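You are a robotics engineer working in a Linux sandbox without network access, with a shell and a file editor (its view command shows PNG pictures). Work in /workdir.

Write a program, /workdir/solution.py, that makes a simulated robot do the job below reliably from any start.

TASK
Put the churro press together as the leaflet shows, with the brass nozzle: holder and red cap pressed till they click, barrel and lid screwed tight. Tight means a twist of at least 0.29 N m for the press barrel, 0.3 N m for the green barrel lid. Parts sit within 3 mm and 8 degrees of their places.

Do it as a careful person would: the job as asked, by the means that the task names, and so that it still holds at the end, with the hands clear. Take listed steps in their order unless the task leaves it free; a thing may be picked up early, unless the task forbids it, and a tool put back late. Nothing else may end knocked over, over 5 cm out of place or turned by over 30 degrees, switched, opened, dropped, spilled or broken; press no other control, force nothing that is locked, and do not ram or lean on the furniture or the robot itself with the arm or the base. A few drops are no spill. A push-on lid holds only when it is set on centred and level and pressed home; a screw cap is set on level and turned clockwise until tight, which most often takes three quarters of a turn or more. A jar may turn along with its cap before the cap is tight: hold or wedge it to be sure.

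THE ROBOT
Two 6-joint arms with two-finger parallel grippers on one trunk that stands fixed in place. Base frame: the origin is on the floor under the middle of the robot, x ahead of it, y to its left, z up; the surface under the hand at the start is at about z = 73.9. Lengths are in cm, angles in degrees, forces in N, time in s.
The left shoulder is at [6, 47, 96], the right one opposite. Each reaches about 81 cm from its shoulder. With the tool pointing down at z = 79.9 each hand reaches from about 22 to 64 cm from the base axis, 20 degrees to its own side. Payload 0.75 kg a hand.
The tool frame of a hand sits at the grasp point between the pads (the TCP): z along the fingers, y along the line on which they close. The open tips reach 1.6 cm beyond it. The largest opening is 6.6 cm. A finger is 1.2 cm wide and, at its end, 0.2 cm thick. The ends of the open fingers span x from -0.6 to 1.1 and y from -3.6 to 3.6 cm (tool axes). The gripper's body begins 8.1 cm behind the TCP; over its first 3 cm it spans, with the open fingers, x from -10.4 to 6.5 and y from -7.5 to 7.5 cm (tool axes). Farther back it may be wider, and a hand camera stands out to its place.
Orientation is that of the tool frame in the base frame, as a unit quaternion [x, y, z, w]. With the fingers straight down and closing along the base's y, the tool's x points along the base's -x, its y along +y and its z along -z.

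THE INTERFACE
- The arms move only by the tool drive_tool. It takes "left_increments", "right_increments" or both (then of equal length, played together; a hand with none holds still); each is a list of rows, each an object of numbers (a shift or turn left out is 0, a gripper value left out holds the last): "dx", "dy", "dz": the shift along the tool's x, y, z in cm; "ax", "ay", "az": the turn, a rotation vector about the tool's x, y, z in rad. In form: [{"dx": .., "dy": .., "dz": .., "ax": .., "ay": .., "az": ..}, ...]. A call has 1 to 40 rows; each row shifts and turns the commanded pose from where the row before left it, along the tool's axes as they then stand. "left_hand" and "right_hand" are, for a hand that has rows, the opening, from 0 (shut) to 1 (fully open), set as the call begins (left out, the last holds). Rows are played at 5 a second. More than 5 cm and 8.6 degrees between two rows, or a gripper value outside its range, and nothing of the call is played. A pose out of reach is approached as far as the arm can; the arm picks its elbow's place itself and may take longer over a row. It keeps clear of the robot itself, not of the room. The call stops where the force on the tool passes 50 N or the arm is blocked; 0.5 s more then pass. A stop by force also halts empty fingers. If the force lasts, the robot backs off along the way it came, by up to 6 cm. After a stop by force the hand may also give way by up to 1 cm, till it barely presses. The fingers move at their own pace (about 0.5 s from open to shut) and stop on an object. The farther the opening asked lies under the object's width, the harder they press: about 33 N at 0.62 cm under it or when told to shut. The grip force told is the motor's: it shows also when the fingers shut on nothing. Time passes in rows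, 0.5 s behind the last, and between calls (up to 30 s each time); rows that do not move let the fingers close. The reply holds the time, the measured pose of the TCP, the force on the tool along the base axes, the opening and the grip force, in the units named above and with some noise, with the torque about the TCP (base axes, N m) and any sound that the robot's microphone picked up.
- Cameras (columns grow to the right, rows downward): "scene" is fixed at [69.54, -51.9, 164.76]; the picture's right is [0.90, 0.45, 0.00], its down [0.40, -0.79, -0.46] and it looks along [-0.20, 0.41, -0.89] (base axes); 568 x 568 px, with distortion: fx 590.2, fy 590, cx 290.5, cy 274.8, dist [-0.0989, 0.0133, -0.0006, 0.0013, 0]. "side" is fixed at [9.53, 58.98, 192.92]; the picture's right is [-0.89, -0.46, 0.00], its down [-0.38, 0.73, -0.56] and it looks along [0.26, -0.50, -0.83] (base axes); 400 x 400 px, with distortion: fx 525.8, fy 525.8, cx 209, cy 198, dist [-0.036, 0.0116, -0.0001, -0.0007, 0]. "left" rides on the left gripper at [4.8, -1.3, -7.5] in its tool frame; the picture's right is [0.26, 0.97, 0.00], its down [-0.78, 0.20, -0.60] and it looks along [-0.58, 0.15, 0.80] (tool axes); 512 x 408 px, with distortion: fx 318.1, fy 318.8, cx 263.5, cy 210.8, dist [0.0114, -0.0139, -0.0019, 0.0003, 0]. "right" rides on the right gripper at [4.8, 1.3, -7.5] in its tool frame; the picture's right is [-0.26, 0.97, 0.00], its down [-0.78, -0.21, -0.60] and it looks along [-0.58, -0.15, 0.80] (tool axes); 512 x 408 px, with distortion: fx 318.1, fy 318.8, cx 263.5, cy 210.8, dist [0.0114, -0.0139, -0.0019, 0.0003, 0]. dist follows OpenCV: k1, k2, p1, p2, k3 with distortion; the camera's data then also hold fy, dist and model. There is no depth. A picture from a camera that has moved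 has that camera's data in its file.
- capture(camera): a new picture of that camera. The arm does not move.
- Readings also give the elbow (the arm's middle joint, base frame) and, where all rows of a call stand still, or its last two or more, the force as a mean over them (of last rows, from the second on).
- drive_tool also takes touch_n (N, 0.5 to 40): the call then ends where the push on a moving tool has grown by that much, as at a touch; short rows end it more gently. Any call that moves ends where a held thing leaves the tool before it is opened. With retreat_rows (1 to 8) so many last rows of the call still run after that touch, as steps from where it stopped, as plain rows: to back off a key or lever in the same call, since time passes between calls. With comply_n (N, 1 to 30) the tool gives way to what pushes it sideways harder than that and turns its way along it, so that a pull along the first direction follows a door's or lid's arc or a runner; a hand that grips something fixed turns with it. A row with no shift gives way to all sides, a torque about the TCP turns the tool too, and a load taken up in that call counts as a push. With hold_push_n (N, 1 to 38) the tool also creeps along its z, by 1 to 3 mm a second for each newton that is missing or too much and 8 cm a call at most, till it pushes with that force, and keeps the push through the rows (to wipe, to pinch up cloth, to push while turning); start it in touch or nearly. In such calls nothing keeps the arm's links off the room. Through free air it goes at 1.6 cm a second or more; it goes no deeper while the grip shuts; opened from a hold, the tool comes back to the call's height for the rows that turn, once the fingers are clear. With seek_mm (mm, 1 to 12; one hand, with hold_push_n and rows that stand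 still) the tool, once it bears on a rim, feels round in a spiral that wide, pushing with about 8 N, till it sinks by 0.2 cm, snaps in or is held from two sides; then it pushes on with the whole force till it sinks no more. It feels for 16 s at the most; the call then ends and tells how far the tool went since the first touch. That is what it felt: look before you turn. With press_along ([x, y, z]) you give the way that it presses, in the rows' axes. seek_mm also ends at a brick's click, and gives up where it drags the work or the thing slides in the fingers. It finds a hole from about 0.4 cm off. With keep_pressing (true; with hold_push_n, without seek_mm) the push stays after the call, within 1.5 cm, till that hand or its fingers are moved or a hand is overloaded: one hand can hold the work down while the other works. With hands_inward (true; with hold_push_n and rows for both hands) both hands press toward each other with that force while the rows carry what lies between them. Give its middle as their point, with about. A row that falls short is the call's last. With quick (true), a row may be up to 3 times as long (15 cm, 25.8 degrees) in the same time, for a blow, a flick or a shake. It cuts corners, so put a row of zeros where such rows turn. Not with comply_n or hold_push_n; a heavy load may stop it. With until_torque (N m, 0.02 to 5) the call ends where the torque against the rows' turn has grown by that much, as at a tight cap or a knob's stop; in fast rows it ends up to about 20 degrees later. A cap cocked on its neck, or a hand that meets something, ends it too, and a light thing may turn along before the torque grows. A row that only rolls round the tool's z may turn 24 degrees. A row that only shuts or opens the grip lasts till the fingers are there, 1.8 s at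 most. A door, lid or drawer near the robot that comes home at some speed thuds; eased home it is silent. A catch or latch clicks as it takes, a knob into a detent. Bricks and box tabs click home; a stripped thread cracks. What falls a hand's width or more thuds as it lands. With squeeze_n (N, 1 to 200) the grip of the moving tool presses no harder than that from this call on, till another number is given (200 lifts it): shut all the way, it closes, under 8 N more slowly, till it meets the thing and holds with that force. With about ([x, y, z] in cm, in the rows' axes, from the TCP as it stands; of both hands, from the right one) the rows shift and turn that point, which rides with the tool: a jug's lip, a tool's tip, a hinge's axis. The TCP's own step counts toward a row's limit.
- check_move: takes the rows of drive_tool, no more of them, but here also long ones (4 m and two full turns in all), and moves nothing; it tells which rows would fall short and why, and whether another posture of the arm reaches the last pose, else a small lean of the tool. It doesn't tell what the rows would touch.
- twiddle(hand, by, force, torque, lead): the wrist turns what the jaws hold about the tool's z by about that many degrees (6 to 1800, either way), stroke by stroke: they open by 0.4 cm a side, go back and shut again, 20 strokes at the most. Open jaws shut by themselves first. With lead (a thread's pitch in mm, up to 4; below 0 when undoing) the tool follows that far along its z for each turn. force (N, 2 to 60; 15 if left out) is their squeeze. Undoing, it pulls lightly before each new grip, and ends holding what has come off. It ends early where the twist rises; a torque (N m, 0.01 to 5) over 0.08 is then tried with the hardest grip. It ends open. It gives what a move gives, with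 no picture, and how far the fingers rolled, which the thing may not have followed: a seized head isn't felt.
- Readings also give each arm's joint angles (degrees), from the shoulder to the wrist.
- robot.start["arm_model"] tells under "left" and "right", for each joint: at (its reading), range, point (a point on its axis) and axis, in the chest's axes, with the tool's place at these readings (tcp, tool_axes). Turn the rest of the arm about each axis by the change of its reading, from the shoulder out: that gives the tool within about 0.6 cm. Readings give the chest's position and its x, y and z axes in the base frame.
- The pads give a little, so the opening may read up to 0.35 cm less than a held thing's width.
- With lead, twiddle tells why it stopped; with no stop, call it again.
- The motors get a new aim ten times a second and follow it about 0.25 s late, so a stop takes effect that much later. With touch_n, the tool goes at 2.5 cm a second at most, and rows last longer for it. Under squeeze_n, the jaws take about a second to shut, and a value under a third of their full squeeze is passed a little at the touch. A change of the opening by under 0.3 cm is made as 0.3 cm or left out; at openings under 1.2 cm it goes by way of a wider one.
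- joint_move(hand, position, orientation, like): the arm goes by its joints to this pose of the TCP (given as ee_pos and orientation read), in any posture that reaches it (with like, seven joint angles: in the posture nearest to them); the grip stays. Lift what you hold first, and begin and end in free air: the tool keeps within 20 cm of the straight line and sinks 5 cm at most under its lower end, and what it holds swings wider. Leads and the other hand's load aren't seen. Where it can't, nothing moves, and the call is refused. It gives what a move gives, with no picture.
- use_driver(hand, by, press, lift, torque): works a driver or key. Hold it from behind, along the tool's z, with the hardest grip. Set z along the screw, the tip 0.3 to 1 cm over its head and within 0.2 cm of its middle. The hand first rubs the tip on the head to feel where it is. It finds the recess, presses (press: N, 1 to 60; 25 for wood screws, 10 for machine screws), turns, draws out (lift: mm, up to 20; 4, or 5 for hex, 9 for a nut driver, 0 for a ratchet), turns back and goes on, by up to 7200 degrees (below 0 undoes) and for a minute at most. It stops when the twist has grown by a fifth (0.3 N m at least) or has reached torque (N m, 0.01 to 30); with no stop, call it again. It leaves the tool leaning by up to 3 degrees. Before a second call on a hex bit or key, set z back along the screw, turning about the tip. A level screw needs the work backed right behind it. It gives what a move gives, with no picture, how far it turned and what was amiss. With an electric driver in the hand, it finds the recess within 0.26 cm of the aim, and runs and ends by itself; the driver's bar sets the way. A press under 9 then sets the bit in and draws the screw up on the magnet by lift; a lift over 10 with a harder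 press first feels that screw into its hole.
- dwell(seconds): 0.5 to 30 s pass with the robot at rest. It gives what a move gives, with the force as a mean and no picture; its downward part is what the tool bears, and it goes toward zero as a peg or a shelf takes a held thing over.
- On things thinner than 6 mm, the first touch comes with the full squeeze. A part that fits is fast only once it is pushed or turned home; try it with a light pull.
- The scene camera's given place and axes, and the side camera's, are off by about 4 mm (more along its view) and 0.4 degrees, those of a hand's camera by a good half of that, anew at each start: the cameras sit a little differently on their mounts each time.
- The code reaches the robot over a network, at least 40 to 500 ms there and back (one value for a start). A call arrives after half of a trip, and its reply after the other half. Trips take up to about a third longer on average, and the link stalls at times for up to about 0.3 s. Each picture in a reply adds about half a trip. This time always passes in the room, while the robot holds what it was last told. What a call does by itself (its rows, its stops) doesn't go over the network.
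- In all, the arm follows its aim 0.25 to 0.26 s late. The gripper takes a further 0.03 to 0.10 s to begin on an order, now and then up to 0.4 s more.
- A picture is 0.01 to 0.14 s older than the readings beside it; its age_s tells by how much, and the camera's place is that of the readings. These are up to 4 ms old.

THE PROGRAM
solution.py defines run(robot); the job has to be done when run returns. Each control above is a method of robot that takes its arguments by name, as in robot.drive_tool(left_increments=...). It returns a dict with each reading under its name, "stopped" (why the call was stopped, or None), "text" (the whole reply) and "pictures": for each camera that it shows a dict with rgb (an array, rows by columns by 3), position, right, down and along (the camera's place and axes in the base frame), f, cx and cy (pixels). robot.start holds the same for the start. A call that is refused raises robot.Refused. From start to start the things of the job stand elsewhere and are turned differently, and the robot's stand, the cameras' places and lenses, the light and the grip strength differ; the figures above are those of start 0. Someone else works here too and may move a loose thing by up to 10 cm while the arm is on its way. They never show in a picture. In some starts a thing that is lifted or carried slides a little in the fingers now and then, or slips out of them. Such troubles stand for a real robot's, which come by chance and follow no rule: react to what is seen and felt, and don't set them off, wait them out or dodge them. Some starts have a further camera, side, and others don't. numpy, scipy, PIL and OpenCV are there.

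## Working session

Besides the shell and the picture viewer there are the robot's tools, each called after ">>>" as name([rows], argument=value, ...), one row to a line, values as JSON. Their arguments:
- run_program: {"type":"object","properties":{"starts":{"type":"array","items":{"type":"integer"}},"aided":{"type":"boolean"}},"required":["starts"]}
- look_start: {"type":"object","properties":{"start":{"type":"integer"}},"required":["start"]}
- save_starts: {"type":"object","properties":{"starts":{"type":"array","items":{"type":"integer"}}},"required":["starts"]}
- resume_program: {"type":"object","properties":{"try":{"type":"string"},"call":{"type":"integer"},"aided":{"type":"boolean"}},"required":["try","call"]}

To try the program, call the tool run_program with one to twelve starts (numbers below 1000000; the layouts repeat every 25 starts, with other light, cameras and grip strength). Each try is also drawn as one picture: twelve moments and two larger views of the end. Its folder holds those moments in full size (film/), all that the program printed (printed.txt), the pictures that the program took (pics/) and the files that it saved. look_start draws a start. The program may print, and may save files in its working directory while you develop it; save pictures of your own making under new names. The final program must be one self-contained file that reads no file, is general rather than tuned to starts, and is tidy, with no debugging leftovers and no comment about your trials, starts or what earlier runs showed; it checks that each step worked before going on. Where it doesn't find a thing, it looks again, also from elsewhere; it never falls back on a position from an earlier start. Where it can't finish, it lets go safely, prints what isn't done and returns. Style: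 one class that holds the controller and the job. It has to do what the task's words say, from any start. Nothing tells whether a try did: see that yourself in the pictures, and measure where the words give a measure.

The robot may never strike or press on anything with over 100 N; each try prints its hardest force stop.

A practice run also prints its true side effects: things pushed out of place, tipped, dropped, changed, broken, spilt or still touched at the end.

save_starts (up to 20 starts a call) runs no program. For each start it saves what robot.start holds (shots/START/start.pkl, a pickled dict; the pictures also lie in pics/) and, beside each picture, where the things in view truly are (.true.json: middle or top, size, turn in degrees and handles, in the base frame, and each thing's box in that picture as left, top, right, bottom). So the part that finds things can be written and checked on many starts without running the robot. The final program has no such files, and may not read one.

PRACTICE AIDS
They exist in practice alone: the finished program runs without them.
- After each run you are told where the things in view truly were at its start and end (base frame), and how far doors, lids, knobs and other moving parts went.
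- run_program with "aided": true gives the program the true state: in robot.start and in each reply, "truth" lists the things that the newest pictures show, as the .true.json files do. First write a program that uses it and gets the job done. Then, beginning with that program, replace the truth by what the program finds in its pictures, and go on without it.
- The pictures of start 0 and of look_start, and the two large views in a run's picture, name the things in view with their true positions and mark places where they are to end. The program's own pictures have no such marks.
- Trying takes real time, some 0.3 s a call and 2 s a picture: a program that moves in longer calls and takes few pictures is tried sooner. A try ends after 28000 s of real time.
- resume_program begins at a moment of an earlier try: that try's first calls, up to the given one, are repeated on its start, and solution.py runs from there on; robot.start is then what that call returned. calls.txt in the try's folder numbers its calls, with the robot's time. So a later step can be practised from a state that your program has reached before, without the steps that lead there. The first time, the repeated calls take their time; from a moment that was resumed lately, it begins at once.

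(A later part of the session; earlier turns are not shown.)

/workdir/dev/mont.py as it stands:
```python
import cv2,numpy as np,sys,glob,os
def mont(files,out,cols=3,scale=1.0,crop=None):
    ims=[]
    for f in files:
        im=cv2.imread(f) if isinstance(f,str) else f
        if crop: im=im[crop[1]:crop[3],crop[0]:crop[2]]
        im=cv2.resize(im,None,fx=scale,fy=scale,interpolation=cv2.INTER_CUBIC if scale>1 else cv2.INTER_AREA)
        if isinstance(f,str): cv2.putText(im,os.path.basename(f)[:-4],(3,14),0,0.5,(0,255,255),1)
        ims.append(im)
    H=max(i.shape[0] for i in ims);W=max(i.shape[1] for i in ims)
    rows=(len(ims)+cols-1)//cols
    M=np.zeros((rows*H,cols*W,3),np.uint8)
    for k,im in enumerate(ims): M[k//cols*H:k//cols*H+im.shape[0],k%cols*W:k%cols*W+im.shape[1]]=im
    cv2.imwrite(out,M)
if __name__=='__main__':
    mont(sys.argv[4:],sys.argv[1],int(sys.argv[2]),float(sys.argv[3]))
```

```bash
cd /workdir && cat src/14_parts.py src/20_arm.py
```

```text
def press_parts():
    """The things on the table. Each frame lies in the thing's underside, the stand's on the axis of its ring."""
    red, green, blue, steel = (0.95, -0.4), (-0.3, -0.3), (-0.22, 0.12), (0.07, -0.17)
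    nozzle = solid([(0.8, 0), (1.1, 1), (1.1, 3.85), (1.8, 3.85), (1.8, 4.7), (1.2, 4.7)], [(1.2, 4.3), (0, 4.3), (0, 0)])

    def tray(length):
        return solid([(1, 0), (1, 1.2)], [(0.5, 1.2), (0.5, TRAY_FLOOR), (0, TRAY_FLOOR), (0, 0)], half=(10, length / 2 - 1))

    return dict(
        stand=shape(
            solid([(1.7, 0.4), (1.7, 1.45), (1.5, 1.62)], [(0, 1.62), (0, 0.4)], (1.02, 0), (6.8, 5.3)),
            solid([(3.73, 6.65), (3.73, 8.7), (2.48, 8.7), (2.48, 6.65)]),
            box((-6.2, 4.6), (4.58, 5.3), (1.6, 2.35)), box((-6.2, 4.6), (-5.3, -4.58), (1.6, 2.35)),
            box((4.1, 4.6), (-4.7, 4.7), (1.6, 2.35)),
            box((5.2, 8.3), (-1.8, 1.8), (1.5, 7.8), seen=False), box((3.3, 6), (-1.6, 1.6), (6.6, 7.8), seen=False),
            colour=green, turns=48),
        left_tray=shape(tray(27), box((-6, 8), (-9.5, -3.5), (0.5, 4.6)), colour=blue, turns=72),
        right_tray=shape(tray(29), colour=blue, turns=72),
        pan=shape(
            solid([(0.8, 0.05), (0.8, 1.5), (0.62, 1.5)], [(0.62, 0.2), (0, 0.2), (0, 0)], (0, 0), (4.2, 3.7)),
            box((-8.6, -5.15), (-1, 1), (0.35, 2.72)), colour=steel, turns=40),
        barrel=shape(
            solid([(2.5, 0), (2.83, 0), (2.83, 2.3), (2.45, 2.7), (2.45, 11.5), (2.15, 11.5)], [(2.15, 2.3), (2.5, 2.3)]),
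            colour=steel, lying=92.5),
        lid=shape(
            solid([(2.5, 0), (2.87, 0), (2.87, 1.4), (2.6, 1.7), (1.1, 1.7), (1.1, 2.1), (0.67, 2.1)], [(0.67, 1.3), (2.5, 1.3)]),
            colour=green),
        disc=shape(solid([(2.55, 0), (2.8, 0.3), (2.8, 1.2), (2.4, 1.55), (0.45, 1.6)], [(0.45, 0)]), colour=(0.3, -0.25)),
        seal=shape(solid([(2.35, 0), (2.35, 0.9), (1.9, 0.9), (1.9, 0)]), colour=red),
        cap=shape(solid([(1.1, 0), (1.1, 1.0), (0.9, 1.4), (0.5, 1.6)], [(0, 1.6), (0, 1), (0.4, 1), (0.4, 0)]),
                  colour=red, lying=90),
        holder=shape(
            solid([(2.4, 0), (2.4, 3.4), (1.35, 3.4), (1.2, 3.25)], [(1.2, 0)]),
            box((-0.5, 0.5), (2.3, 3.6), (0.9, 1.7)), box((-0.5, 0.5), (-3.6, -2.3), (0.9, 1.7)),
            colour=steel, turns=24, lying=90),
        plunger=shape(
            solid([(2.05, 0), (2.05, 1.3), (0.9, 1.3), (0.6, 1.8), (0.6, 11.3), (0.4, 11.3), (0.4, 13.7)], [(0, 13.7), (0, 0)]),
            colour=steel, lying=97.6),
        nozzle=shape(nozzle, colour=(0.3, -0.75), lying=76),
        steel_nozzle=shape(nozzle, colour=steel))


def finger_corners(opening):
    """The corners of the two fingers' hulls in the tool's frame."""
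    corners = np.array([(x, y, 1.6) for x in (-0.1, 1.1) for y in (0, 0.25)]
                       + [(x, y, -5.3) for x in (-3.4, 2.6) for y in (0.4, 2.4)]) + opening / 2 * Y
    return corners, corners * [1, -1, 1]


class ChurroPress:
    """The controller of both arms, the sight, and the job."""

    def __init__(self, robot):
        self.robot, self.state = robot, robot.start
        self.shoulder = {h: np.array(robot.start["arm_model"][h]["point"][1]) + 96 * Z for h in HANDS}
        self.error = {h: np.zeros(len(ERROR_SPREAD)) for h in HANDS}
        self.aim = {h: self.reading(h) for h in HANDS}
        self.lag = {h: np.stack([np.zeros(6), FRICTION_BAND], 1) for h in HANDS}
        self.lag_doubt = {h: np.tile(np.diag([0.5 * DEG, 0.12 * DEG]) ** 2, (6, 1, 1)) for h in HANDS}
        self.table = 74.0
        self.views, self.matches = [], []
        self.parts, self.things, self.held = press_parts(), {}, {h: None for h in HANDS}
        self.start_job()

    # ------------------------------------------------------------------ kinematics

    def links(self, hand, q):
        """The tool's pose, and each joint's axis and a point on it."""
        turn, point, axes, points = np.eye(3), self.shoulder[hand], [], []
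        reaches = (0 * Z, UPPER_ARM, 0 * Z, FOREARM * Z, 0 * Z, WRIST_TO_TCP * Z)
        for angle, axis, reach in zip(q, (Z, Y, Y, Z, Y, Z), reaches):
            axes.append(turn @ axis)
            points.append(point)
            turn = turn @ rotation(axis * angle)
            point = point + turn @ reach
        return frame(point, turn), np.array(axes), np.array(points)

    def forward(self, hand, q):
        return self.links(hand, q)[0]

    def solve(self, hand, pose, near):
        """Joint angles for a pose, unwrapped to lie next to the given ones; an overstretched elbow is straight."""
        x, y, z = pose[:3, 3] - WRIST_TO_TCP * pose[:3, 2] - self.shoulder[hand]
        upper, crook = np.linalg.norm(UPPER_ARM), np.arctan2(UPPER_ARM[0], UPPER_ARM[2])
        bend = np.arccos(np.clip((x * x + y * y + z * z - upper ** 2 - FOREARM ** 2) / (2 * upper * FOREARM), -1, 1))
        waist = np.arctan2(y, x)
        pitch = np.arctan2(np.hypot(x, y), z) - np.arctan2(FOREARM * np.sin(bend), upper + FOREARM * np.cos(bend))
        rest = rotation(-Y * (pitch + bend)) @ rotation(-Z * waist) @ pose[:3, :3]
        wrist = np.array([np.arctan2(rest[1, 2], rest[0, 2]), np.arccos(np.clip(rest[2, 2], -1, 1)),
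                          np.arctan2(rest[2, 1], -rest[2, 0])])
        if abs(wrap(wrist[0] - near[3])) > np.pi / 2:
            wrist = wrist * [1, -1, 1] + [np.pi, 0, np.pi]
        return near + wrap(np.r_[waist, pitch - crook, bend + crook, wrist] - near)

    def joints(self, hand):
        mirror = -SIDE[hand]
        return np.array(self.state[hand + "_joint angles"])[[0, 1, 3, 4, 5, 6]] * DEG * [mirror, 1, 1, mirror, 1, mirror]

    def reading(self, hand):
        return frame(self.state[hand + "_ee_pos"], Rotation.from_quat(self.state[hand + "_orientation"]).as_matrix())

    def correction(self, hand, q, error=None):
        """The transform that takes the tool's pose as the motors tell it to its true pose."""
        error = self.error[hand] if error is None else error
        pose, axes, points = self.links(hand, q)
        masses = ((0.8, 0.3 * points[1] + 0.7 * points[2]), (0.9, (points[2] + points[4]) / 2),
                  (1.0, points[4] + 8 * pose[:3, 2]))
        sag = np.zeros(6)
        for joint, link in ((1, 0), (2, 1), (3, 2), (4, 2)):
            lever = sum(mass * (place - points[joint]) for mass, place in masses[link:])
            sag[joint] = error[17 + link] * 0.098 * (lever[0] * axes[joint][1] - lever[1] * axes[joint][0])
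        lean = rotation([error[15], error[16], 0])
        mount = frame(points[0] - lean @ points[0] + error[12:15], lean)
        return mount @ self.forward(hand, q + error[:6] + sag) @ inverse(pose)

    def tool(self, hand):
        """The tool's true pose."""
        return self.correction(hand, self.joints(hand)) @ self.reading(hand)

    def motor_angles(self, hand, pose, near):
        """The joint readings at which the tool truly has this pose."""
        q = self.solve(hand, pose, near + self.error[hand][:6]) - self.error[hand][:6]
        return self.solve(hand, inverse(self.correction(hand, q)) @ pose, q)

    @staticmethod
    def joint_margin(q):
        """How far the joints are from their limits and from a straight wrist."""
        return min(np.min(q - JOINT_LOW), np.min(JOINT_HIGH - q), q[4] - 8 * DEG)

    def posture(self, hand, pose):
        """Joint angles for a pose, with the wrist bent the usual way."""
        q = self.solve(hand, pose, np.zeros(6))
        q = q if q[4] > 0 else wrap(q * [1, 1, 1, 1, -1, 1] + [0, 0, 0, np.pi, 0, np.pi])
        return q - self.error[hand][:6]

    def reaches(self, hand, pose, margin=0.0):
        return self.joint_margin(self.posture(hand, pose)) > margin

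    # ------------------------------------------------------------------ motion

    def call(self, name, **arguments):
        reply = getattr(self.robot, name)(**arguments)
        if "left_ee_pos" in reply:
            self.state = reply
        return reply

    def drive(self, hand, aims, **options):
        """Plays one row for each commanded pose, in calls of 40 rows. Tells why it stopped, if it did."""
        for first in range(0, len(aims), 40):
            rows = []
            for aim in aims[first:first + 40]:
                step = inverse(self.aim[hand]) @ aim
                values = np.r_[step[:3, 3], rotation_vector(step[:3, :3])].round(6).tolist()
                rows.append(dict(zip(("dx", "dy", "dz", "ax", "ay", "az"), values)))
                self.aim[hand] = aim
            stopped = self.call("drive_tool", **{hand + "_increments": rows}, **options)["stopped"]
            if stopped or "hold_push_n" in options:
                self.lose_aim(hand)
                return stopped
        return None

    def lose_aim(self, hand):
        """After a stop, or a call that steers by itself, the commanded pose is known only to lie near the tool."""
        q = self.solve(hand, self.reading(hand), self.joints(hand))
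        self.aim[hand] = self.forward(hand, q + self.lag[hand][:, 0])
        self.lag_doubt[hand][:, 0, 0] += (0.7 * DEG) ** 2

    def line(self, hand, goal, speed, start=None):
        """Joint angles along a straight way to the goal, rolling the way round that the wrist allows."""
        start, near = (self.tool(hand), self.joints(hand)) if start is None else (start, self.posture(hand, start))
        lean = rotation_vector(turn_onto(start[:3, 2], goal[:3, 2]))
        roll = rotation_vector((rotation(lean) @ start[:3, :3]).T @ goal[:3, :3])[2]
        shift = goal[:3, 3] - start[:3, 3]
        for spin in (roll, roll - np.copysign(2 * np.pi, roll)):
            count = max(np.linalg.norm(shift) / (0.2 * speed), np.hypot(np.linalg.norm(lean), spin) / (7 * DEG), 1)
            path = [near]
            for s in np.linspace(0, 1, int(np.ceil(count)) + 1)[1:]:
                axes = rotation(lean * s) @ start[:3, :3] @ rotation(Z * spin * s)
                path.append(self.motor_angles(hand, frame(start[:3, 3] + shift * s, axes), path[-1]))
            if min(self.joint_margin(q) for q in path[1:]) > min(-2.5 * DEG, self.joint_margin(near) - DEG):
                return path[1:]
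        raise Setback(f"the {hand} arm can't reach {goal[:3, 3].round(1)}")

    def follow(self, hand, path, **options):
        """Follows joint angles, each motor leading its joint by as much as the friction holds it back."""
        begin = self.solve(hand, self.reading(hand), self.joints(hand))
        lead = self.solve(hand, self.aim[hand], begin) - begin
        (bias, band), way, mark, aims = self.lag[hand].T, np.zeros(6), begin, []
        for q in path:
            moved = np.abs(q - mark) > np.array([0.04, 0.04, 0.06, 0.12, 0.1, 0.25]) * DEG
            way, mark = np.where(moved, np.sign(q - mark), way), np.where(moved, q, mark)
            lead = np.where(way == 0, np.clip(lead, bias - 0.7 * band, bias + 0.7 * band), bias + way * band)
            if not aims and len(path) > 1:
                aims.append(self.forward(hand, begin + lead))
            aims.append(self.forward(hand, q + lead))
        stopped = self.drive(hand, self.in_rows(self.aim[hand], aims), **options)
        if not stopped and "hold_push_n" not in options:
            self.learn_lag(hand, begin, way)
        return stopped

    @staticmethod
    def in_rows(start, aims):
        """The same poses, with more between them where a step would be too long for one row."""
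        poses = []
        for aim in aims:
            shift, turn = aim[:3, 3] - start[:3, 3], rotation_vector(start[:3, :3].T @ aim[:3, :3])
            count = int(max(np.linalg.norm(shift) / 4.9, np.linalg.norm(turn) / (8.5 * DEG))) + 1
            poses += [frame(start[:3, 3] + shift * s, start[:3, :3] @ rotation(turn * s))
                      for s in np.arange(1, count + 1) / count]
            start = aim
        return poses

    def learn_lag(self, hand, begin, way):
        """A Kalman filter for each joint's sag and friction, fed with how far it came to rest off its motor's aim."""
        q = self.solve(hand, self.reading(hand), self.joints(hand))
        lead, lag, doubt = self.solve(hand, self.aim[hand], q) - q, self.lag[hand], self.lag_doubt[hand]
        doubt[:, 0, 0] += (0.05 * DEG) ** 2 + (0.02 * np.linalg.norm(q - begin)) ** 2
        doubt[:, 1, 1] += (0.02 * DEG) ** 2
        for j in np.flatnonzero(way):
            row = np.array([1, way[j]])
            miss = lead[j] - row @ lag[j]
            gain = doubt[j] @ row / (row @ doubt[j] @ row + (0.06 * DEG) ** 2)
            lag[j] += gain * miss
            doubt[j] -= np.outer(gain, row @ doubt[j])
        lag[:, 1] = np.clip(lag[:, 1], 0.4 * FRICTION_BAND, 1.8 * FRICTION_BAND)

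    def move(self, hand, *goals, speed=20.0, **options):
        """Goes through the poses in straight lines and eases into the last. A stop is a setback unless a touch is asked."""
        path, start = [], None
        for goal in goals:
            path += self.line(hand, goal, speed, start)
            start = goal
        if speed > 4 and len(path) > 1:
            path[-1:] = [path[-1] + (path[-2] - path[-1]) * rest for rest in (0.35, 0.08, 0)]
        stopped = self.follow(hand, path, **options)
        if stopped and "touch_n" not in options:
            raise Setback(f"the {hand} arm stopped: {stopped}")
        return stopped

    def miss(self, hand, goal, point=(0, 0, 0)):
        """Where a point in the tool's frame should be, less where it is."""
        return carry(goal, point) - carry(self.tool(hand), point)

    def settle(self, hand, goal, within=0.07, point=(0, 0, 0), along=Z, tries=7):
        """Corrects the pose till the point is in place: closely across the given direction, loosely along it."""
        for _ in range(tries):
            miss = self.miss(hand, goal, point)
            turn = np.linalg.norm(rotation_vector(self.tool(hand)[:3, :3].T @ goal[:3, :3]))
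            if np.linalg.norm(miss - 0.6 * along * (miss @ along)) < within and turn < max(0.6, 8 * within) * DEG:
                break
            self.move(hand, goal, speed=1.5)

    def grip(self, hand, opening, squeeze=200, wait=3):
        """Sets the opening, in cm, and tells the opening that is reached."""
        self.drive(hand, [self.aim[hand]] * wait, squeeze_n=squeeze,
                   **{hand + "_hand": float(np.clip(opening / FULL_OPENING, 0, 1))})
        return self.opening(hand)

    def opening(self, hand):
        return self.state[hand + "_gripper_width"]

    def park(self, hand):
        now = self.tool(hand)
        rest = frame([27, 36 * SIDE[hand], self.table + 30], tool_axes(-25 * DEG * SIDE[hand]))
        if np.linalg.norm(now[:3, 3] - rest[:3, 3]) > 3:
            self.move(hand, rest)
```

```bash
cd /workdir && cat src/30_calib.py src/40_fit.py
```

```text
    # ------------------------------------------------------------------ pictures and calibration

    def look(self, hand):
        """A picture of a hand's camera, without its lens's distortion, with the arm's readings."""
        picture = self.call("capture", camera=hand)["pictures"][hand]
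        axes = Rotation.from_matrix(np.c_[picture["right"], picture["down"], picture["along"]]).as_matrix()
        lens = np.array([[picture["f"], 0, picture["cx"]], [0, picture["fy"], picture["cy"]], [0, 0, 1]])
        rgb = np.asarray(picture["rgb"])
        maps = cv2.initUndistortRectifyMap(lens, np.array(picture["dist"], float), None, lens, rgb.shape[1::-1], cv2.CV_32F)
        view = SimpleNamespace(
            hand=hand, rgb=cv2.remap(rgb, *maps, cv2.INTER_CUBIC, borderMode=cv2.BORDER_REPLICATE), lens=lens,
            q=self.joints(hand), opening=self.opening(hand), read_tool=self.reading(hand),
            read_camera=frame(picture["position"], axes))
        view.camera, view.tool = self.true_poses(view)
        self.develop(view)
        return view

    def true_poses(self, view, error=None):
        error = self.error[view.hand] if error is None else error
        tool = self.correction(view.hand, view.q, error) @ view.read_tool
        mount = inverse(view.read_tool) @ view.read_camera
        return tool @ frame(mount[:3, 3] + error[6:9], rotation(error[9:12]) @ mount[:3, :3]), tool

    @staticmethod
    def project(view, points):
        """Pixels of points; those behind the camera land far outside the picture."""
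        local = (points - view.camera[:3, 3]) @ (view.camera[:3, :3] @ view.lens.T)
        return np.where(local[..., 2:] > 0.5, local[..., :2] / np.maximum(local[..., 2:], 0.5), -1e4)

    @staticmethod
    def rays(view, pixels):
        """Directions of pixels in the camera's own frame."""
        return unit(np.c_[pixels, np.ones(len(pixels))] @ np.linalg.inv(view.lens).T)

    def add_to_calibration(self, view):
        """Matches the view's features with those of the views before it."""
        grey = cv2.cvtColor(view.rgb, cv2.COLOR_RGB2GRAY)
        lit = cv2.erode((cv2.blur(grey, (9, 9)) > 40).astype(np.uint8), np.ones((5, 5)))
        points, marks = cv2.SIFT_create(1200, contrastThreshold=0.012).detectAndCompute(grey, lit)
        if len(points) < 20:
            return
        view.marks = np.sqrt(marks / marks.sum(1, keepdims=True)).astype(np.float32)
        view.rays = self.rays(view, np.array([p.pt for p in points]) - 0.25)
        for index, other in enumerate(self.views):
            likeness, rows = view.marks @ other.marks.T, np.arange(len(view.marks))
            best = likeness.argmax(1)
            first, mutual = likeness[rows, best], likeness.argmax(0)[best] == rows
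            likeness[rows, best] = 0
            pairs = np.flatnonzero(mutual & (1 - first < 0.6 * (1 - likeness.max(1))))
            if len(pairs) < 10 or np.linalg.norm(view.camera[:3, 3] - other.camera[:3, 3]) < 2:
                continue
            a, b = view.rays[pairs], other.rays[best[pairs]]
            keep = cv2.findEssentialMat(a[:, :2] / a[:, 2:], b[:, :2] / b[:, 2:], np.eye(3), cv2.RANSAC, 0.99, 0.005)[1]
            if keep is not None and keep.sum() >= 10:
                keep = keep.ravel() > 0
                self.matches.append(np.c_[np.tile([len(self.views), index], (keep.sum(), 1)), a[keep], b[keep]])
        self.views.append(view)

    def calibrate(self):
        """Finds each arm's errors such that matched rays meet, and the table's height from where they meet."""
        if len(self.matches) < 12:
            raise Setback("the pictures share too few features to calibrate the arms")
        matches = np.vstack(self.matches)
        one, two = matches[:, :2].T.astype(int)
        arm = np.array([HANDS.index(view.hand) for view in self.views])
        errors, size = np.array([self.error[h] for h in HANDS]), len(ERROR_SPREAD)

        def cameras(values):
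            return np.array([self.true_poses(view, values[a])[0] for view, a in zip(self.views, arm)])

        def misses(poses):
            u = np.einsum("nij,nj->ni", poses[one, :3, :3], matches[:, 2:5])
            v = np.einsum("nij,nj->ni", poses[two, :3, :3], matches[:, 5:8])
            base = poses[two, :3, 3] - poses[one, :3, 3]
            a, b, across = np.cross(base, u), np.cross(v, base), np.cross(u, v)
            pixels = 318 * (a * v).sum(1) / np.sqrt((a * a).sum(1) + (b * b).sum(1))
            points = poses[one, :3, 3] - u * ((b * across).sum(1) / ((across * across).sum(1) + 1e-9))[:, None]
            return pixels, points, np.linalg.norm(across, axis=1)

        for step, scale in enumerate((20, 10, 5, 2.5, 1.2, 0.7, 0.5, 0.5, 0.5, 0.5, 0.5)):
            poses = cameras(errors)
            pixels, points, parallax = misses(poses)
            if step in (0, 3, 6):
                slopes, rises = np.zeros((2, len(pixels), 2, size))
                for k in range(size):
                    nudged = cameras(errors + 0.01 * ERROR_SPREAD * (np.arange(size) == k))
                    for a in (0, 1):
                        changed = misses(np.where((arm == a)[:, None, None], nudged, poses))
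                        slopes[:, a, k], rises[:, a, k] = 100 * (changed[0] - pixels), 100 * (changed[1] - points)[:, 2]
                slopes, rises = slopes.reshape(len(pixels), -1), rises.reshape(len(pixels), -1)
            weight = 1 / (1 + (pixels / scale) ** 2) / (2 * scale) ** 2
            normal = slopes.T @ (slopes * weight[:, None]) + np.eye(2 * size)
            gradient = slopes.T @ (weight * pixels) + (errors / ERROR_SPREAD).ravel()
            if step >= 7:
                sound = (np.abs(pixels) < 0.7) & (parallax > 0.2)
                self.table = self.lowest_level(points[sound, 2])
                level = sound & (np.abs(points[:, 2] - self.table) < 0.25)
                rise, height = rises[level] - rises[level].mean(0), points[level, 2] - points[level, 2].mean()
                normal, gradient = normal + rise.T @ rise / 0.3 ** 2, gradient + rise.T @ height / 0.3 ** 2
            errors = errors - np.linalg.solve(normal, gradient).reshape(2, size) * ERROR_SPREAD
        if np.median(np.abs(pixels)) > 0.6:
            raise Setback("the calibration of the arms doesn't fit the pictures")
        self.error = dict(zip(HANDS, errors))
        for view in self.views:
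            view.camera, view.tool = self.true_poses(view)
        pixels, points, parallax = misses(cameras(errors))
        self.cloud = points[(np.abs(pixels) < 0.7) & (parallax > 0.2)]
        self.table = self.lowest_level(self.cloud[:, 2])

    @staticmethod
    def lowest_level(heights):
        """The lowest height near the table's at which many points lie."""
        levels = np.arange(71, 77, 0.02)
        count = np.exp(-0.5 * ((heights[:, None] - levels) / 0.08) ** 2).sum(0)
        peaks = np.flatnonzero((count > 0.3 * count.max()) & (count >= np.roll(count, -1)))
        return levels[peaks[0]]

    def viewpoint(self, hand, target, distance, axes):
        """The tool's pose from which the camera has the target in the clear middle of its picture."""
        sight = unit([-0.36, 0.13 * SIDE[hand], 0.92])
        return frame(target - axes @ (np.array([4.8, -1.3 * SIDE[hand], -7.5]) + distance * sight), axes)

    def survey(self):
        """Both hands look the table over from varied postures, which also calibrates them."""
        stations = ((52, 42, 40, 10, 5, 0), (52, 36, 36, 65, -15, 90), (55, 34, 38, -55, 20, -80),
                    (56, 22, 36, 0, 15, -10), (50, 20, 33, -90, 0, 0), (54, 8, 38, -45, 22, -40),
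                    (50, 0, 37, -5, 20, -70), (46, 12, 34, 40, 8, 20), (36, 2, 33, -105, 15, -70))
        for hand in HANDS:
            self.move(hand, shifted(self.tool(hand), Z * max(102 - self.tool(hand)[2, 3], 0)))
            self.park(hand)
        for hand in HANDS:
            for x, y, distance, yaw, lean, toward in stations:
                side = SIDE[hand]
                axes = tool_axes(side * yaw * DEG, lean * DEG, side * toward * DEG)
                self.move(hand, self.viewpoint(hand, np.array([x, side * y, self.table + 2]), distance, axes))
                self.add_to_calibration(self.look(hand))
            self.park(hand)
        self.calibrate()

    # ------------------------------------------------------------------ fitting shapes to pictures

    def develop(self, view):
        """Adds to a view where the fingers leave it clear, its colour gradients as a tensor in units of its grain,
        its edges as blurred waves of their direction, and its chroma."""
        tone = cv2.GaussianBlur(np.sqrt(view.rgb / np.float32(255)), (0, 0), 0.7)
        dx, dy = cv2.Scharr(tone, -1, 1, 0), cv2.Scharr(tone, -1, 0, 1)
        tensor = np.dstack([(dx * dx).sum(2), (dx * dy).sum(2), (dy * dy).sum(2)])
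        view.clear = np.zeros(tone.shape[:2], np.uint8)
        view.clear[4:-4, 4:-4] = 1
        for corners in finger_corners(view.opening):
            hull = cv2.convexHull(self.project(view, carry(view.tool, corners)).astype(np.int32))
            cv2.fillConvexPoly(view.clear, hull, 0)
        grain = np.percentile((tensor[..., 0] + tensor[..., 2])[view.clear > 0], 30)
        view.tensor = tensor = tensor / np.float32(0.05 + 4 * grain)
        cos, sin = tensor[..., 0] - tensor[..., 2], 2 * tensor[..., 1]
        power, angle = np.hypot(cos, sin), np.arctan2(sin, cos) / 2
        pixels, across = np.indices(power.shape)[::-1].transpose(1, 2, 0), np.dstack([np.cos(angle), np.sin(angle)])
        beside = [cv2.remap(power, (pixels + way * across).astype(np.float32), None, cv2.INTER_LINEAR) for way in (1, -1)]
        thin = (power >= np.maximum(*beside)) * view.clear * power / (power + 2)
        waves = [cv2.GaussianBlur(thin * wave(n * angle), (0, 0), 1.8) * 4.5 for n in (2, 4) for wave in (np.cos, np.sin)]
        view.waves = np.dstack(waves) / np.maximum(cv2.GaussianBlur(thin, (0, 0), 1.8) * 4.5, 1)[..., None]
        logs = np.log(cv2.blur(view.rgb, (3, 3)) + np.float32(8))
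        view.chroma = logs[..., ::2] - logs[..., 1:2]

    @staticmethod
    def at_pixels(picture, pixels):
        """The picture's values at the pixels, or zero outside it."""
        pixels = pixels.astype(np.float32)
        return cv2.remap(picture, pixels, None, cv2.INTER_NEAREST) if pixels.ndim == 3 \
            else cv2.remap(picture, pixels[None], None, cv2.INTER_NEAREST)[0]

    @staticmethod
    def outline(part, eye):
        """The pieces of edge that stand out when a part is seen from this place in its frame."""
        sight = eye - part.edges[:, :3]
        one, two = (sight * part.edges[:, 6:9]).sum(1) > 0, (sight * part.edges[:, 9:12]).sum(1) > 0
        return part.edges[(one != two) | (one & (part.edges[:, 12] > 0))]

    def hidden(self, points, eye, scene):
        """Which points the things of the scene, pairs of a name and a pose, hide from the eye."""
        hidden = np.zeros(len(points), bool)
        for name, pose in scene:
            local, solids = carry(inverse(pose), points), self.parts[name].solids
            way, gone, left = unit(carry(inverse(pose), eye) - local), np.full(len(points), 0.15), np.flatnonzero(~hidden)
            while len(left):
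                gap = distance_to(solids, local[left] + way[left] * gone[left, None])
                hidden[left[gap < -0.04]] = True
                gone[left] += np.maximum(gap, 0.15)
                left = left[(gap >= -0.04) & (gone[left] < np.minimum(np.linalg.norm(eye - points[left], axis=1), 25))]
        return hidden

    def evidence(self, name, pose, view, scene, reach):
        """For each piece of edge in sight: the picture's edges across it, within reach in pixels, how far it moves
        across when the part is shifted or turned about its middle, and how much it counts."""
        part, eye = self.parts[name], view.camera[:3, 3]
        edges = self.outline(part, carry(inverse(pose), eye))
        points, tangents = carry(pose, edges[:, :3]), edges[:, 3:6] @ pose[:3, :3].T
        seen = self.at_pixels(view.clear, self.project(view, points)) > 0
        seen[seen] = ~self.hidden(points[seen], eye, [(name, pose), *scene])
        if seen.sum() < 8:
            return None
        points, pixels = points[seen], self.project(view, points[seen])
        along = (self.project(view, points + 0.01 * tangents[seen]) - pixels) * 100
        across = unit(along) @ [[0, 1], [-1, 0]]
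        shift = np.stack([((self.project(view, points + 0.01 * axis) - pixels) * across).sum(1) * 100 for axis in (X, Y, Z)], 1)
        spots = pixels[:, None] + across[:, None] * np.arange(-reach, reach + 0.1, 0.5)[:, None]
        tensor = cv2.remap(view.tensor, spots.astype(np.float32), None, cv2.INTER_CUBIC)
        u, v = across[:, :1], across[:, 1:]
        power = np.maximum(tensor[..., 0] * u * u + 2 * tensor[..., 1] * u * v + tensor[..., 2] * v * v, 0)
        peak = (power > np.roll(power, 1, 1)) & (power >= np.roll(power, -1, 1)) & (self.at_pixels(view.clear, spots) > 0)
        aligned = np.clip(power / (np.abs(tensor[..., 0] + tensor[..., 2]) + 1e-6), 0, 1) ** 8
        return SimpleNamespace(
            pixels=pixels, peaks=(peak * aligned * power / (power + 1))[:, 1:-1],
            slopes=np.c_[shift, np.cross(points - carry(pose, part.middle), shift)],
            weight=np.linalg.norm(along, axis=1) / np.linalg.norm(shift, axis=1))

    def fit(self, name, pose, views, doubt, scene=()):
        """Fits a part's edges to the views. Its pose is known within doubt: three shifts and three turns, in base axes.

        The result tells the pose, the share of the edges that the pictures bear out, and how many were in sight."""
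        middle, moved, doubt = self.parts[name].middle, np.zeros(6), np.maximum(doubt, 1e-5)
        for blurs in ((2.0, 1.5, 1.2), (1.2, 1.0, 0.8), (0.8, 0.7, 0.7)):
            reach = int(4 * blurs[0]) + 1
            found = [e for e in (self.evidence(name, pose, view, scene, reach) for view in views) if e]
            if not found:
                return SimpleNamespace(pose=pose, score=0.0, count=0)
            peaks, slopes, weight = (np.concatenate([getattr(e, key) for e in found]) for key in ("peaks", "slopes", "weight"))
            offsets, step = np.arange(-reach, reach + 0.1, 0.5)[1:-1], np.zeros(6)
            for blur in np.repeat(blurs, 3):
                pull = peaks * np.exp(-0.5 * ((offsets - (slopes @ step)[:, None]) / blur) ** 2)
                support = pull.sum(1)
                trust = weight * support / (support + 0.15) / (2 * blur) ** 2
                normal = slopes.T @ (slopes * trust[:, None]) + np.diag(doubt ** -2)
                step = np.linalg.solve(normal, slopes.T @ (trust * (pull @ offsets) / (support + 1e-9)) - moved / doubt ** 2)
            centre, turn = carry(pose, middle), rotation(step[3:])
            pose, moved = frame(centre + step[:3] - turn @ centre, turn) @ pose, moved + step
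        borne_out = (peaks * np.exp(-0.5 * ((offsets - (slopes @ step)[:, None]) / 1.2) ** 2)).max(1)
        return SimpleNamespace(pose=pose, score=borne_out @ weight / weight.sum(), count=len(weight))

    def match(self, name, pose, shifts, views, scene=None, pieces=90):
        """How well a part's edges, and how well its colour, agree with the views at each of these shifts from the pose."""
        part, sums = self.parts[name], np.zeros((4, len(shifts)))
        for view in views:
            eye, basis = view.camera[:3, 3], (view.camera[:3, :3] @ view.lens.T).astype(np.float32)
            spots = carry(pose, part.spots)
            if not self.at_pixels(view.clear, self.project(view, spots + few(shifts, 5)[:, None])).any():
                continue
            edges = few(self.outline(part, carry(inverse(pose), eye)), pieces)
            if scene is not None:
                edges = edges[~self.hidden(carry(pose, edges[:, :3]), eye, [(name, pose), *scene])]
            points, tangents = carry(pose, edges[:, :3]), edges[:, 3:6] @ pose[:3, :3].T
            along = self.project(view, points + 0.01 * tangents) - self.project(view, points)
            angle = np.arctan2(along[:, 0], -along[:, 1])
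            local = (np.vstack([spots, points]) - eye).astype(np.float32) @ basis + (shifts.astype(np.float32) @ basis)[:, None]
            pixels = local[..., :2] / np.maximum(local[..., 2:], 0.5)
            clear, count = self.at_pixels(view.clear, pixels), len(spots)
            off = self.at_pixels(view.chroma, pixels[:, :count]) - np.float32(part.colour)
            sums[2] += (clear[:, :count] / (1 + (off[..., 0] / 0.25) ** 4 + (off[..., 1] / 0.35) ** 4)).sum(1)
            sums[3] += clear[:, :count].sum(1)
            if len(points):
                waves = np.stack([wave(n * angle) for n in (2, 4) for wave in (np.cos, np.sin)], 1).astype(np.float32)
                sums[0] += self.at_pixels(view.waves, pixels[:, count:]).reshape(len(shifts), -1) @ waves.ravel() / 2
                sums[1] += clear[:, count:].sum(1)
        return sums[0] / (sums[1] + 0.5 * pieces), sums[2] / (sums[3] + 6)
```

```bash
cd /workdir && cat src/45_find.py dev/devtail.py dev/off.py dev/findtest.py dev/e10.py
```

```text
    # ------------------------------------------------------------------ finding things

    def resting(self, name, tilt):
        """A part's poses at each heading when it rests, so tilted, with its middle over the origin."""
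        part, poses = self.parts[name], []
        count = part.turns if tilt in (0, 180) else 32
        for yaw in np.arange(count) * 2 * np.pi / count:
            axes = rotation(Z * yaw) @ rotation(Y * tilt * DEG)
            poses.append(frame(-(axes @ part.middle) * [1, 1, 0] - Z * (part.edges[:, :3] @ axes[2]).min(), axes))
        return poses

    def home_in(self, name, pose, views, span, doubt, scene=(), turns=(0,), axes=np.eye(3)):
        """Searches within a span along each of the axes, and at these turns about the vertical, then fits the part."""
        centre = carry(pose, self.parts[name].middle)
        pitch = min((np.linalg.norm(view.camera[:3, 3] - centre) for view in views), default=40) / 150
        shifts = grid(*[np.linspace(-s, s, 2 * min(round(s / pitch), 45) + 1) for s in span]) @ axes.T
        best = []
        for turn in turns:
            turned = frame(centre - rotation(Z * turn) @ centre, rotation(Z * turn)) @ pose
            edges, colour = self.match(name, turned, shifts, views, scene, pieces=150)
            merit = edges * (0.3 + colour)
            best.append((merit.max(), shifted(turned, shifts[merit.argmax()])))
        found = self.fit(name, max(best, key=lambda pair: pair[0])[1], views, doubt, scene)
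        found.edges, found.colour = (value[0] for value in self.match(name, found.pose, np.zeros((1, 3)), views, scene))
        found.merit = found.edges * (0.3 + found.colour)
        return found

    def crowds(self, name, pose):
        """Whether the part would lie deep in another thing there."""
        spots = carry(pose, self.parts[name].spots)
        return any(np.mean(distance_to(self.parts[other].solids, carry(inverse(place), spots)) < 0.15) > 0.3
                   for other, place in self.things.items() if other != name and "tray" not in other + name)

    def search(self, name, views, tilt, low, high):
        """The best fit of a part, resting at this tilt, anywhere between two corners of the table."""
        part, poses, tiles, hits, fits = self.parts[name], self.resting(name, tilt), [], [], []
        pitch, height = (1.0, 0.0) if part.size > 10 else (0.5, 0.75 * TRAY_FLOOR)
        tile = grid(*[np.arange(-7.5, 8) * pitch] * 2, [0])
        rough = poses[:1] if part.size < 5 and tilt in (0, 180) else poses
        for centre in grid(*[np.arange(a, b, 16 * pitch) + 8 * pitch for a, b in zip(low, high)], [self.table + height]):
            near = self.best_views(views, centre + tile, 5)
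            tint = max(self.match(name, shifted(pose, centre), tile[::3], near, pieces=1)[1].max() for pose in rough[::9])
            tiles.append((tint, centre, near))
        for tint, centre, near in tiles:
            for pose in rough if tint > 0.6 * max(tile[0] for tile in tiles) else ():
                edges, colour = self.match(name, shifted(pose, centre), tile, near, pieces=60)
                merit = edges * (0.3 + colour)
                hits.append((merit.max(), shifted(pose, centre + tile[merit.argmax()])))
        hits = [hit for hit in sorted(hits, key=lambda hit: -hit[0])[:60] if not self.crowds(name, hit[1])]
        turns = np.linspace(-np.pi, np.pi, 2 * len(poses) // len(rough) + 1) / len(rough) if len(poses) > 1 else (0,)
        doubt = [0.3, 0.3, 0.3, *[0.03 if tilt else 0.005] * 2, 0.05 * (len(poses) > 1)]
        least = 0.5 * hits[0][0] if hits else 0
        while hits and len(fits) < 6 and hits[0][0] >= least:
            pose = hits[0][1]
            near = self.best_views(views, carry(pose, part.spots), 8)
            fits.append(self.home_in(name, pose, near, (pitch, pitch, height), doubt, turns=turns))
            hits = [hit for hit in hits if np.linalg.norm(carry(hit[1], part.spots) - carry(pose, part.spots), axis=1).max() > 3]
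        self.debug = sorted([round(f.merit, 2) for f in fits])[::-1]
        return max(fits, key=lambda found: found.merit, default=None)

    def best_views(self, views, points, count):
        """The views that show most of these points, and from nearest."""
        worth = [self.at_pixels(view.clear, self.project(view, points)).mean()
                 / np.linalg.norm(view.camera[:3, 3] - points.mean(0)) for view in views]
        return [views[i] for i in np.argsort(worth)[::-1][:count] if worth[i] > 0]


import pickle, os, time, traceback, sys
def light(v): return SimpleNamespace(**{k:x for k,x in v.__dict__.items() if k in('hand','rgb','q','opening','read_tool','read_camera','lens','camera','tool','n','truth','tag')})
class Dev(ChurroPress):
    def __init__(s, robot):
        s.ncall=0; s.saved=[]; s.logf=open('dev.txt','a'); s.truth={}
        s.note_truth(robot.start)
        ChurroPress.__init__(s, robot)
    def start_job(s):
        if hasattr(ChurroPress,'start_job'): ChurroPress.start_job(s)
    def note_truth(s,r):
        for t in r.get('truth',[]) or []: s.truth[t['name']]=t
    def p(s,*a):
        np.set_printoptions(precision=2,suppress=True,linewidth=200)
        print('[%d %.0fs]'%(s.ncall,s.state['t']),*[round(float(x),2) if isinstance(x,(float,np.floating)) else x for x in a],file=s.logf,flush=True)
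    def call(s,name,**k):
        r=ChurroPress.call(s,name,**k); s.ncall+=1; s.note_truth(r)
        if name!='capture':
            extra=[l for l in r['text'].split('\n') if l and not l.startswith(('t:','left_','right_','chest','left joints','right joints'))]
            if extra: s.p('   >>',name,{a:b for a,b in k.items() if 'increments' not in a},extra)
        return r
    def look(s,hand):
        v=ChurroPress.look(s,hand); v.n=s.ncall; v.truth=dict(s.truth); v.tag=getattr(s,'tag',''); s.saved.append(light(v)); return v
    def checkpoint(s,name=''):
        D={k:v for k,v in s.__dict__.items() if k not in('robot','logf','saved','parts')}
        for k in('views','overview'):
            if k in D: D[k]=[light(v) for v in D[k]]
        D['matches']=[]
        pickle.dump(D,open(f'ck_{s.ncall}.pkl','wb')); s.p('CHECKPOINT',name)
    def restore(s,path):
        st=s.state; s.__dict__.update(pickle.load(open(path,'rb'))); s.state=st
        for v in s.views: s.develop(v)
    def finish(s):
        pickle.dump((s.saved,dict(table=s.table,error=s.error,shoulder=s.shoulder,cloud=getattr(s,'cloud',None))),open('views.pkl','wb'))
    def T(s,name):
        t=s.truth[[n for n in s.truth if name in n][0]]; return np.array(t['centre']),t['yaw']*DEG,t['tilt']
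    def F(s,h): return np.array(s.state[h+'_force']),np.array(s.state[h+'_moment'])
def run(robot):
    d=Dev(robot)
    try: experiment(d)
    except Exception: traceback.print_exc(); d.p(traceback.format_exc())
    finally: d.finish()
import sys,pickle,glob,numpy as np,cv2
sys.path.insert(0,'/workdir/dev')
exec(''.join(open(f).read() for f in sorted(glob.glob('/workdir/src/[0-8]*.py'))),globals())
from mont import mont
np.set_printoptions(precision=2,suppress=True,linewidth=200)
def offline(start=0):
    if not hasattr(ChurroPress,'start_job'): ChurroPress.start_job=lambda s:None
    return ChurroPress(SimpleNamespace(start=pickle.load(open(f'/workdir/shots/{start}/start.pkl','rb'))))
def lastrun(s,k=-1): return sorted(glob.glob(f'/workdir/runs/*_start{s}'))[k]
def loadviews(run):
    V,info=pickle.load(open(run+'/views.pkl','rb')); d=offline(); d.table=info['table']; d.error=info['error']; d.cloud=info['cloud']
    for v in V: v.camera,v.tool=d.true_poses(v)
    return d,V
def ortho(v,O,ex,ey,xr,yr,ppc=30,grid=1,gain=1.4):
    xs=np.arange(xr[0],xr[1],1/ppc);ys=np.arange(yr[1],yr[0],-1/ppc)
    uv=ChurroPress.project(v,np.array(O)+xs[None,:,None]*np.array(ex)+ys[:,None,None]*np.array(ey)).astype(np.float32)
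    im=cv2.remap(v.rgb[...,::-1],uv[...,0],uv[...,1],cv2.INTER_CUBIC); im=np.clip(255*(im/255.)**(1/gain),0,255).astype(np.uint8).copy()
    if grid:
        for x in np.arange(np.ceil(xr[0]),xr[1],grid):
            for y in np.arange(np.ceil(yr[0]),yr[1],grid):
                c=(int(round((x-xr[0])*ppc)),int(round((yr[1]-y)*ppc))); cv2.circle(im,c,2 if x==0 or y==0 else 1,(0,0,255) if x%5==0 or y%5==0 else(255,255,255),-1)
    return im
def loadviews(run,develop=True):
    V,info=pickle.load(open(run+'/views.pkl','rb')); d=offline(); d.table=info['table']; d.error=info['error']; d.cloud=info['cloud']
    for v in V:
        v.camera,v.tool=d.true_poses(v)
        if hasattr(v,'distortion'):
            m=cv2.initUndistortRectifyMap(v.lens,v.distortion,None,v.lens,v.rgb.shape[1::-1],cv2.CV_32F); v.rgb=cv2.remap(v.rgb,*m,cv2.INTER_CUBIC,borderMode=cv2.BORDER_REPLICATE); del v.distortion
        if develop: d.develop(v)
    return d,V
NAMES=dict(stand='green press stand',pan='drip pan',holder='nozzle holder',nozzle='brass star nozzle',seal='red seal ring',barrel='press barrel',plunger='plunger',lid='green barrel lid',disc='wooden palm disc',cap='red end cap',steel_nozzle='plain steel nozzle',left_tray='nozzle tray',right_tray='plunger tray')
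def truepose(truth,n):
    t=truth[NAMES[n]]; R=rotation(Z*(t['yaw']+90)*DEG); c=np.array(t['centre'])
    return frame(c-Z*t['size'][2]/2+R@{'stand':-X,'pan':1.8*X}.get(n,0*X),R)
def overlay(d,v,n,pose,scene=(),size=300,margin=1.2,gain=1.8):
    part=d.parts[n]; e=d.evidence(n,pose,v,scene,4)
    px=d.project(v,carry(pose,part.edges[:,:3])) if e is None else e.pixels
    c=(px.min(0)+px.max(0))/2; k=size/(np.ptp(px,axis=0).max()*margin+6)
    M=np.array([[k,0,size/2-k*c[0]],[0,k,size/2-k*c[1]]]); im=cv2.warpAffine(v.rgb[...,::-1],M,(size,size),flags=cv2.INTER_CUBIC)
    im=np.clip(255*(im/255.)**(1/gain),0,255).astype(np.uint8).copy()
    if e is not None:
        for p,s in zip(px,e.peaks[:,5:10].max(1)): cv2.circle(im,tuple(np.round((M@[*p,1])*16).astype(int)),16,(255,0,255) if s>.3 else (0,255,255),-1,cv2.LINE_AA,4)
    return im
exec(open('/workdir/dev/off.py').read())
import time
for s in sys.argv[1:]:
    d,V=loadviews(s if '/' in s else f'runs/012_start{s}'); V=V[:18]; T=V[-1].truth; t0=time.time(); out=[]
    for n in d.parts:
        F=[]; y=d.things['stand'][1,3] if n!='stand' else 0
        lo,hi=((36,-14),(62,26)) if n=='stand' else ((35,y+4),(67,y+44)) if n in('left_tray','pan','seal','nozzle','steel_nozzle') else ((35,y-44),(67,y-4))
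        for tilt in ((0,92.5) if n=='barrel' else (0,)):
            f=d.search(n,V,tilt,lo,hi); F.append((f,d.debug))
        f=max([f for f,_ in F if f],key=lambda f:f.merit); d.things[n]=f.pose; t=T[NAMES[n]]
        c=carry(f.pose,d.parts[n].middle)-t['centre']; yaw=wrap(np.arctan2(f.pose[1,0],f.pose[0,0])-(t['yaw']+90)*DEG)/DEG if d.parts[n].turns>1 else 0
        if n in('holder','right_tray'): yaw=(yaw+90)%180-90
        if n=='stand': off=c
        bad=np.linalg.norm(c-off)>.5 or abs(yaw)>3
        out.append('%s %.2f'%(n[:6],f.merit)+(' BAD %s %d'%(c-off,yaw) if bad else ''))
    print(s,'%.0fs'%(time.time()-t0),'|'.join(out),flush=True)
def experiment(d):
    d.restore('/workdir/runs/012_start1/ck_42.pkl'); L=[]; rng=np.random.default_rng(0)
    for h in HANDS:
        P=d.tool(h)
        for k in range(25):
            d.move(h,frame(P[:3,3]+rng.uniform(-4,4,3),rotation(rng.uniform(-.15,.15,3))@P[:3,:3]))
            q=d.solve(h,d.reading(h),d.joints(h)); L.append((h,q,d.solve(h,d.aim[h],q)-q,*d.F(h)))
        d.move(h,P)
    pickle.dump(L,open('k.pkl','wb'))
    t=d.table
    for x in(22,20,18):
      for lean in(0,10,20):
        G=frame([x,0,t+4],tool_axes(0,lean*DEG)); s=inverse(d.aim['left'])@G; U=shifted(G,20*Z); 
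        rows=[dict(zip(("dx","dy","dz","ax","ay","az"),map(float,np.r_[m[:3,3],rotation_vector(m[:3,:3])]))) for m in(inverse(d.aim['left'])@U,inverse(U)@G)]
        d.p(x,lean,d.robot.check_move(left_increments=rows)['text'][:300])
```

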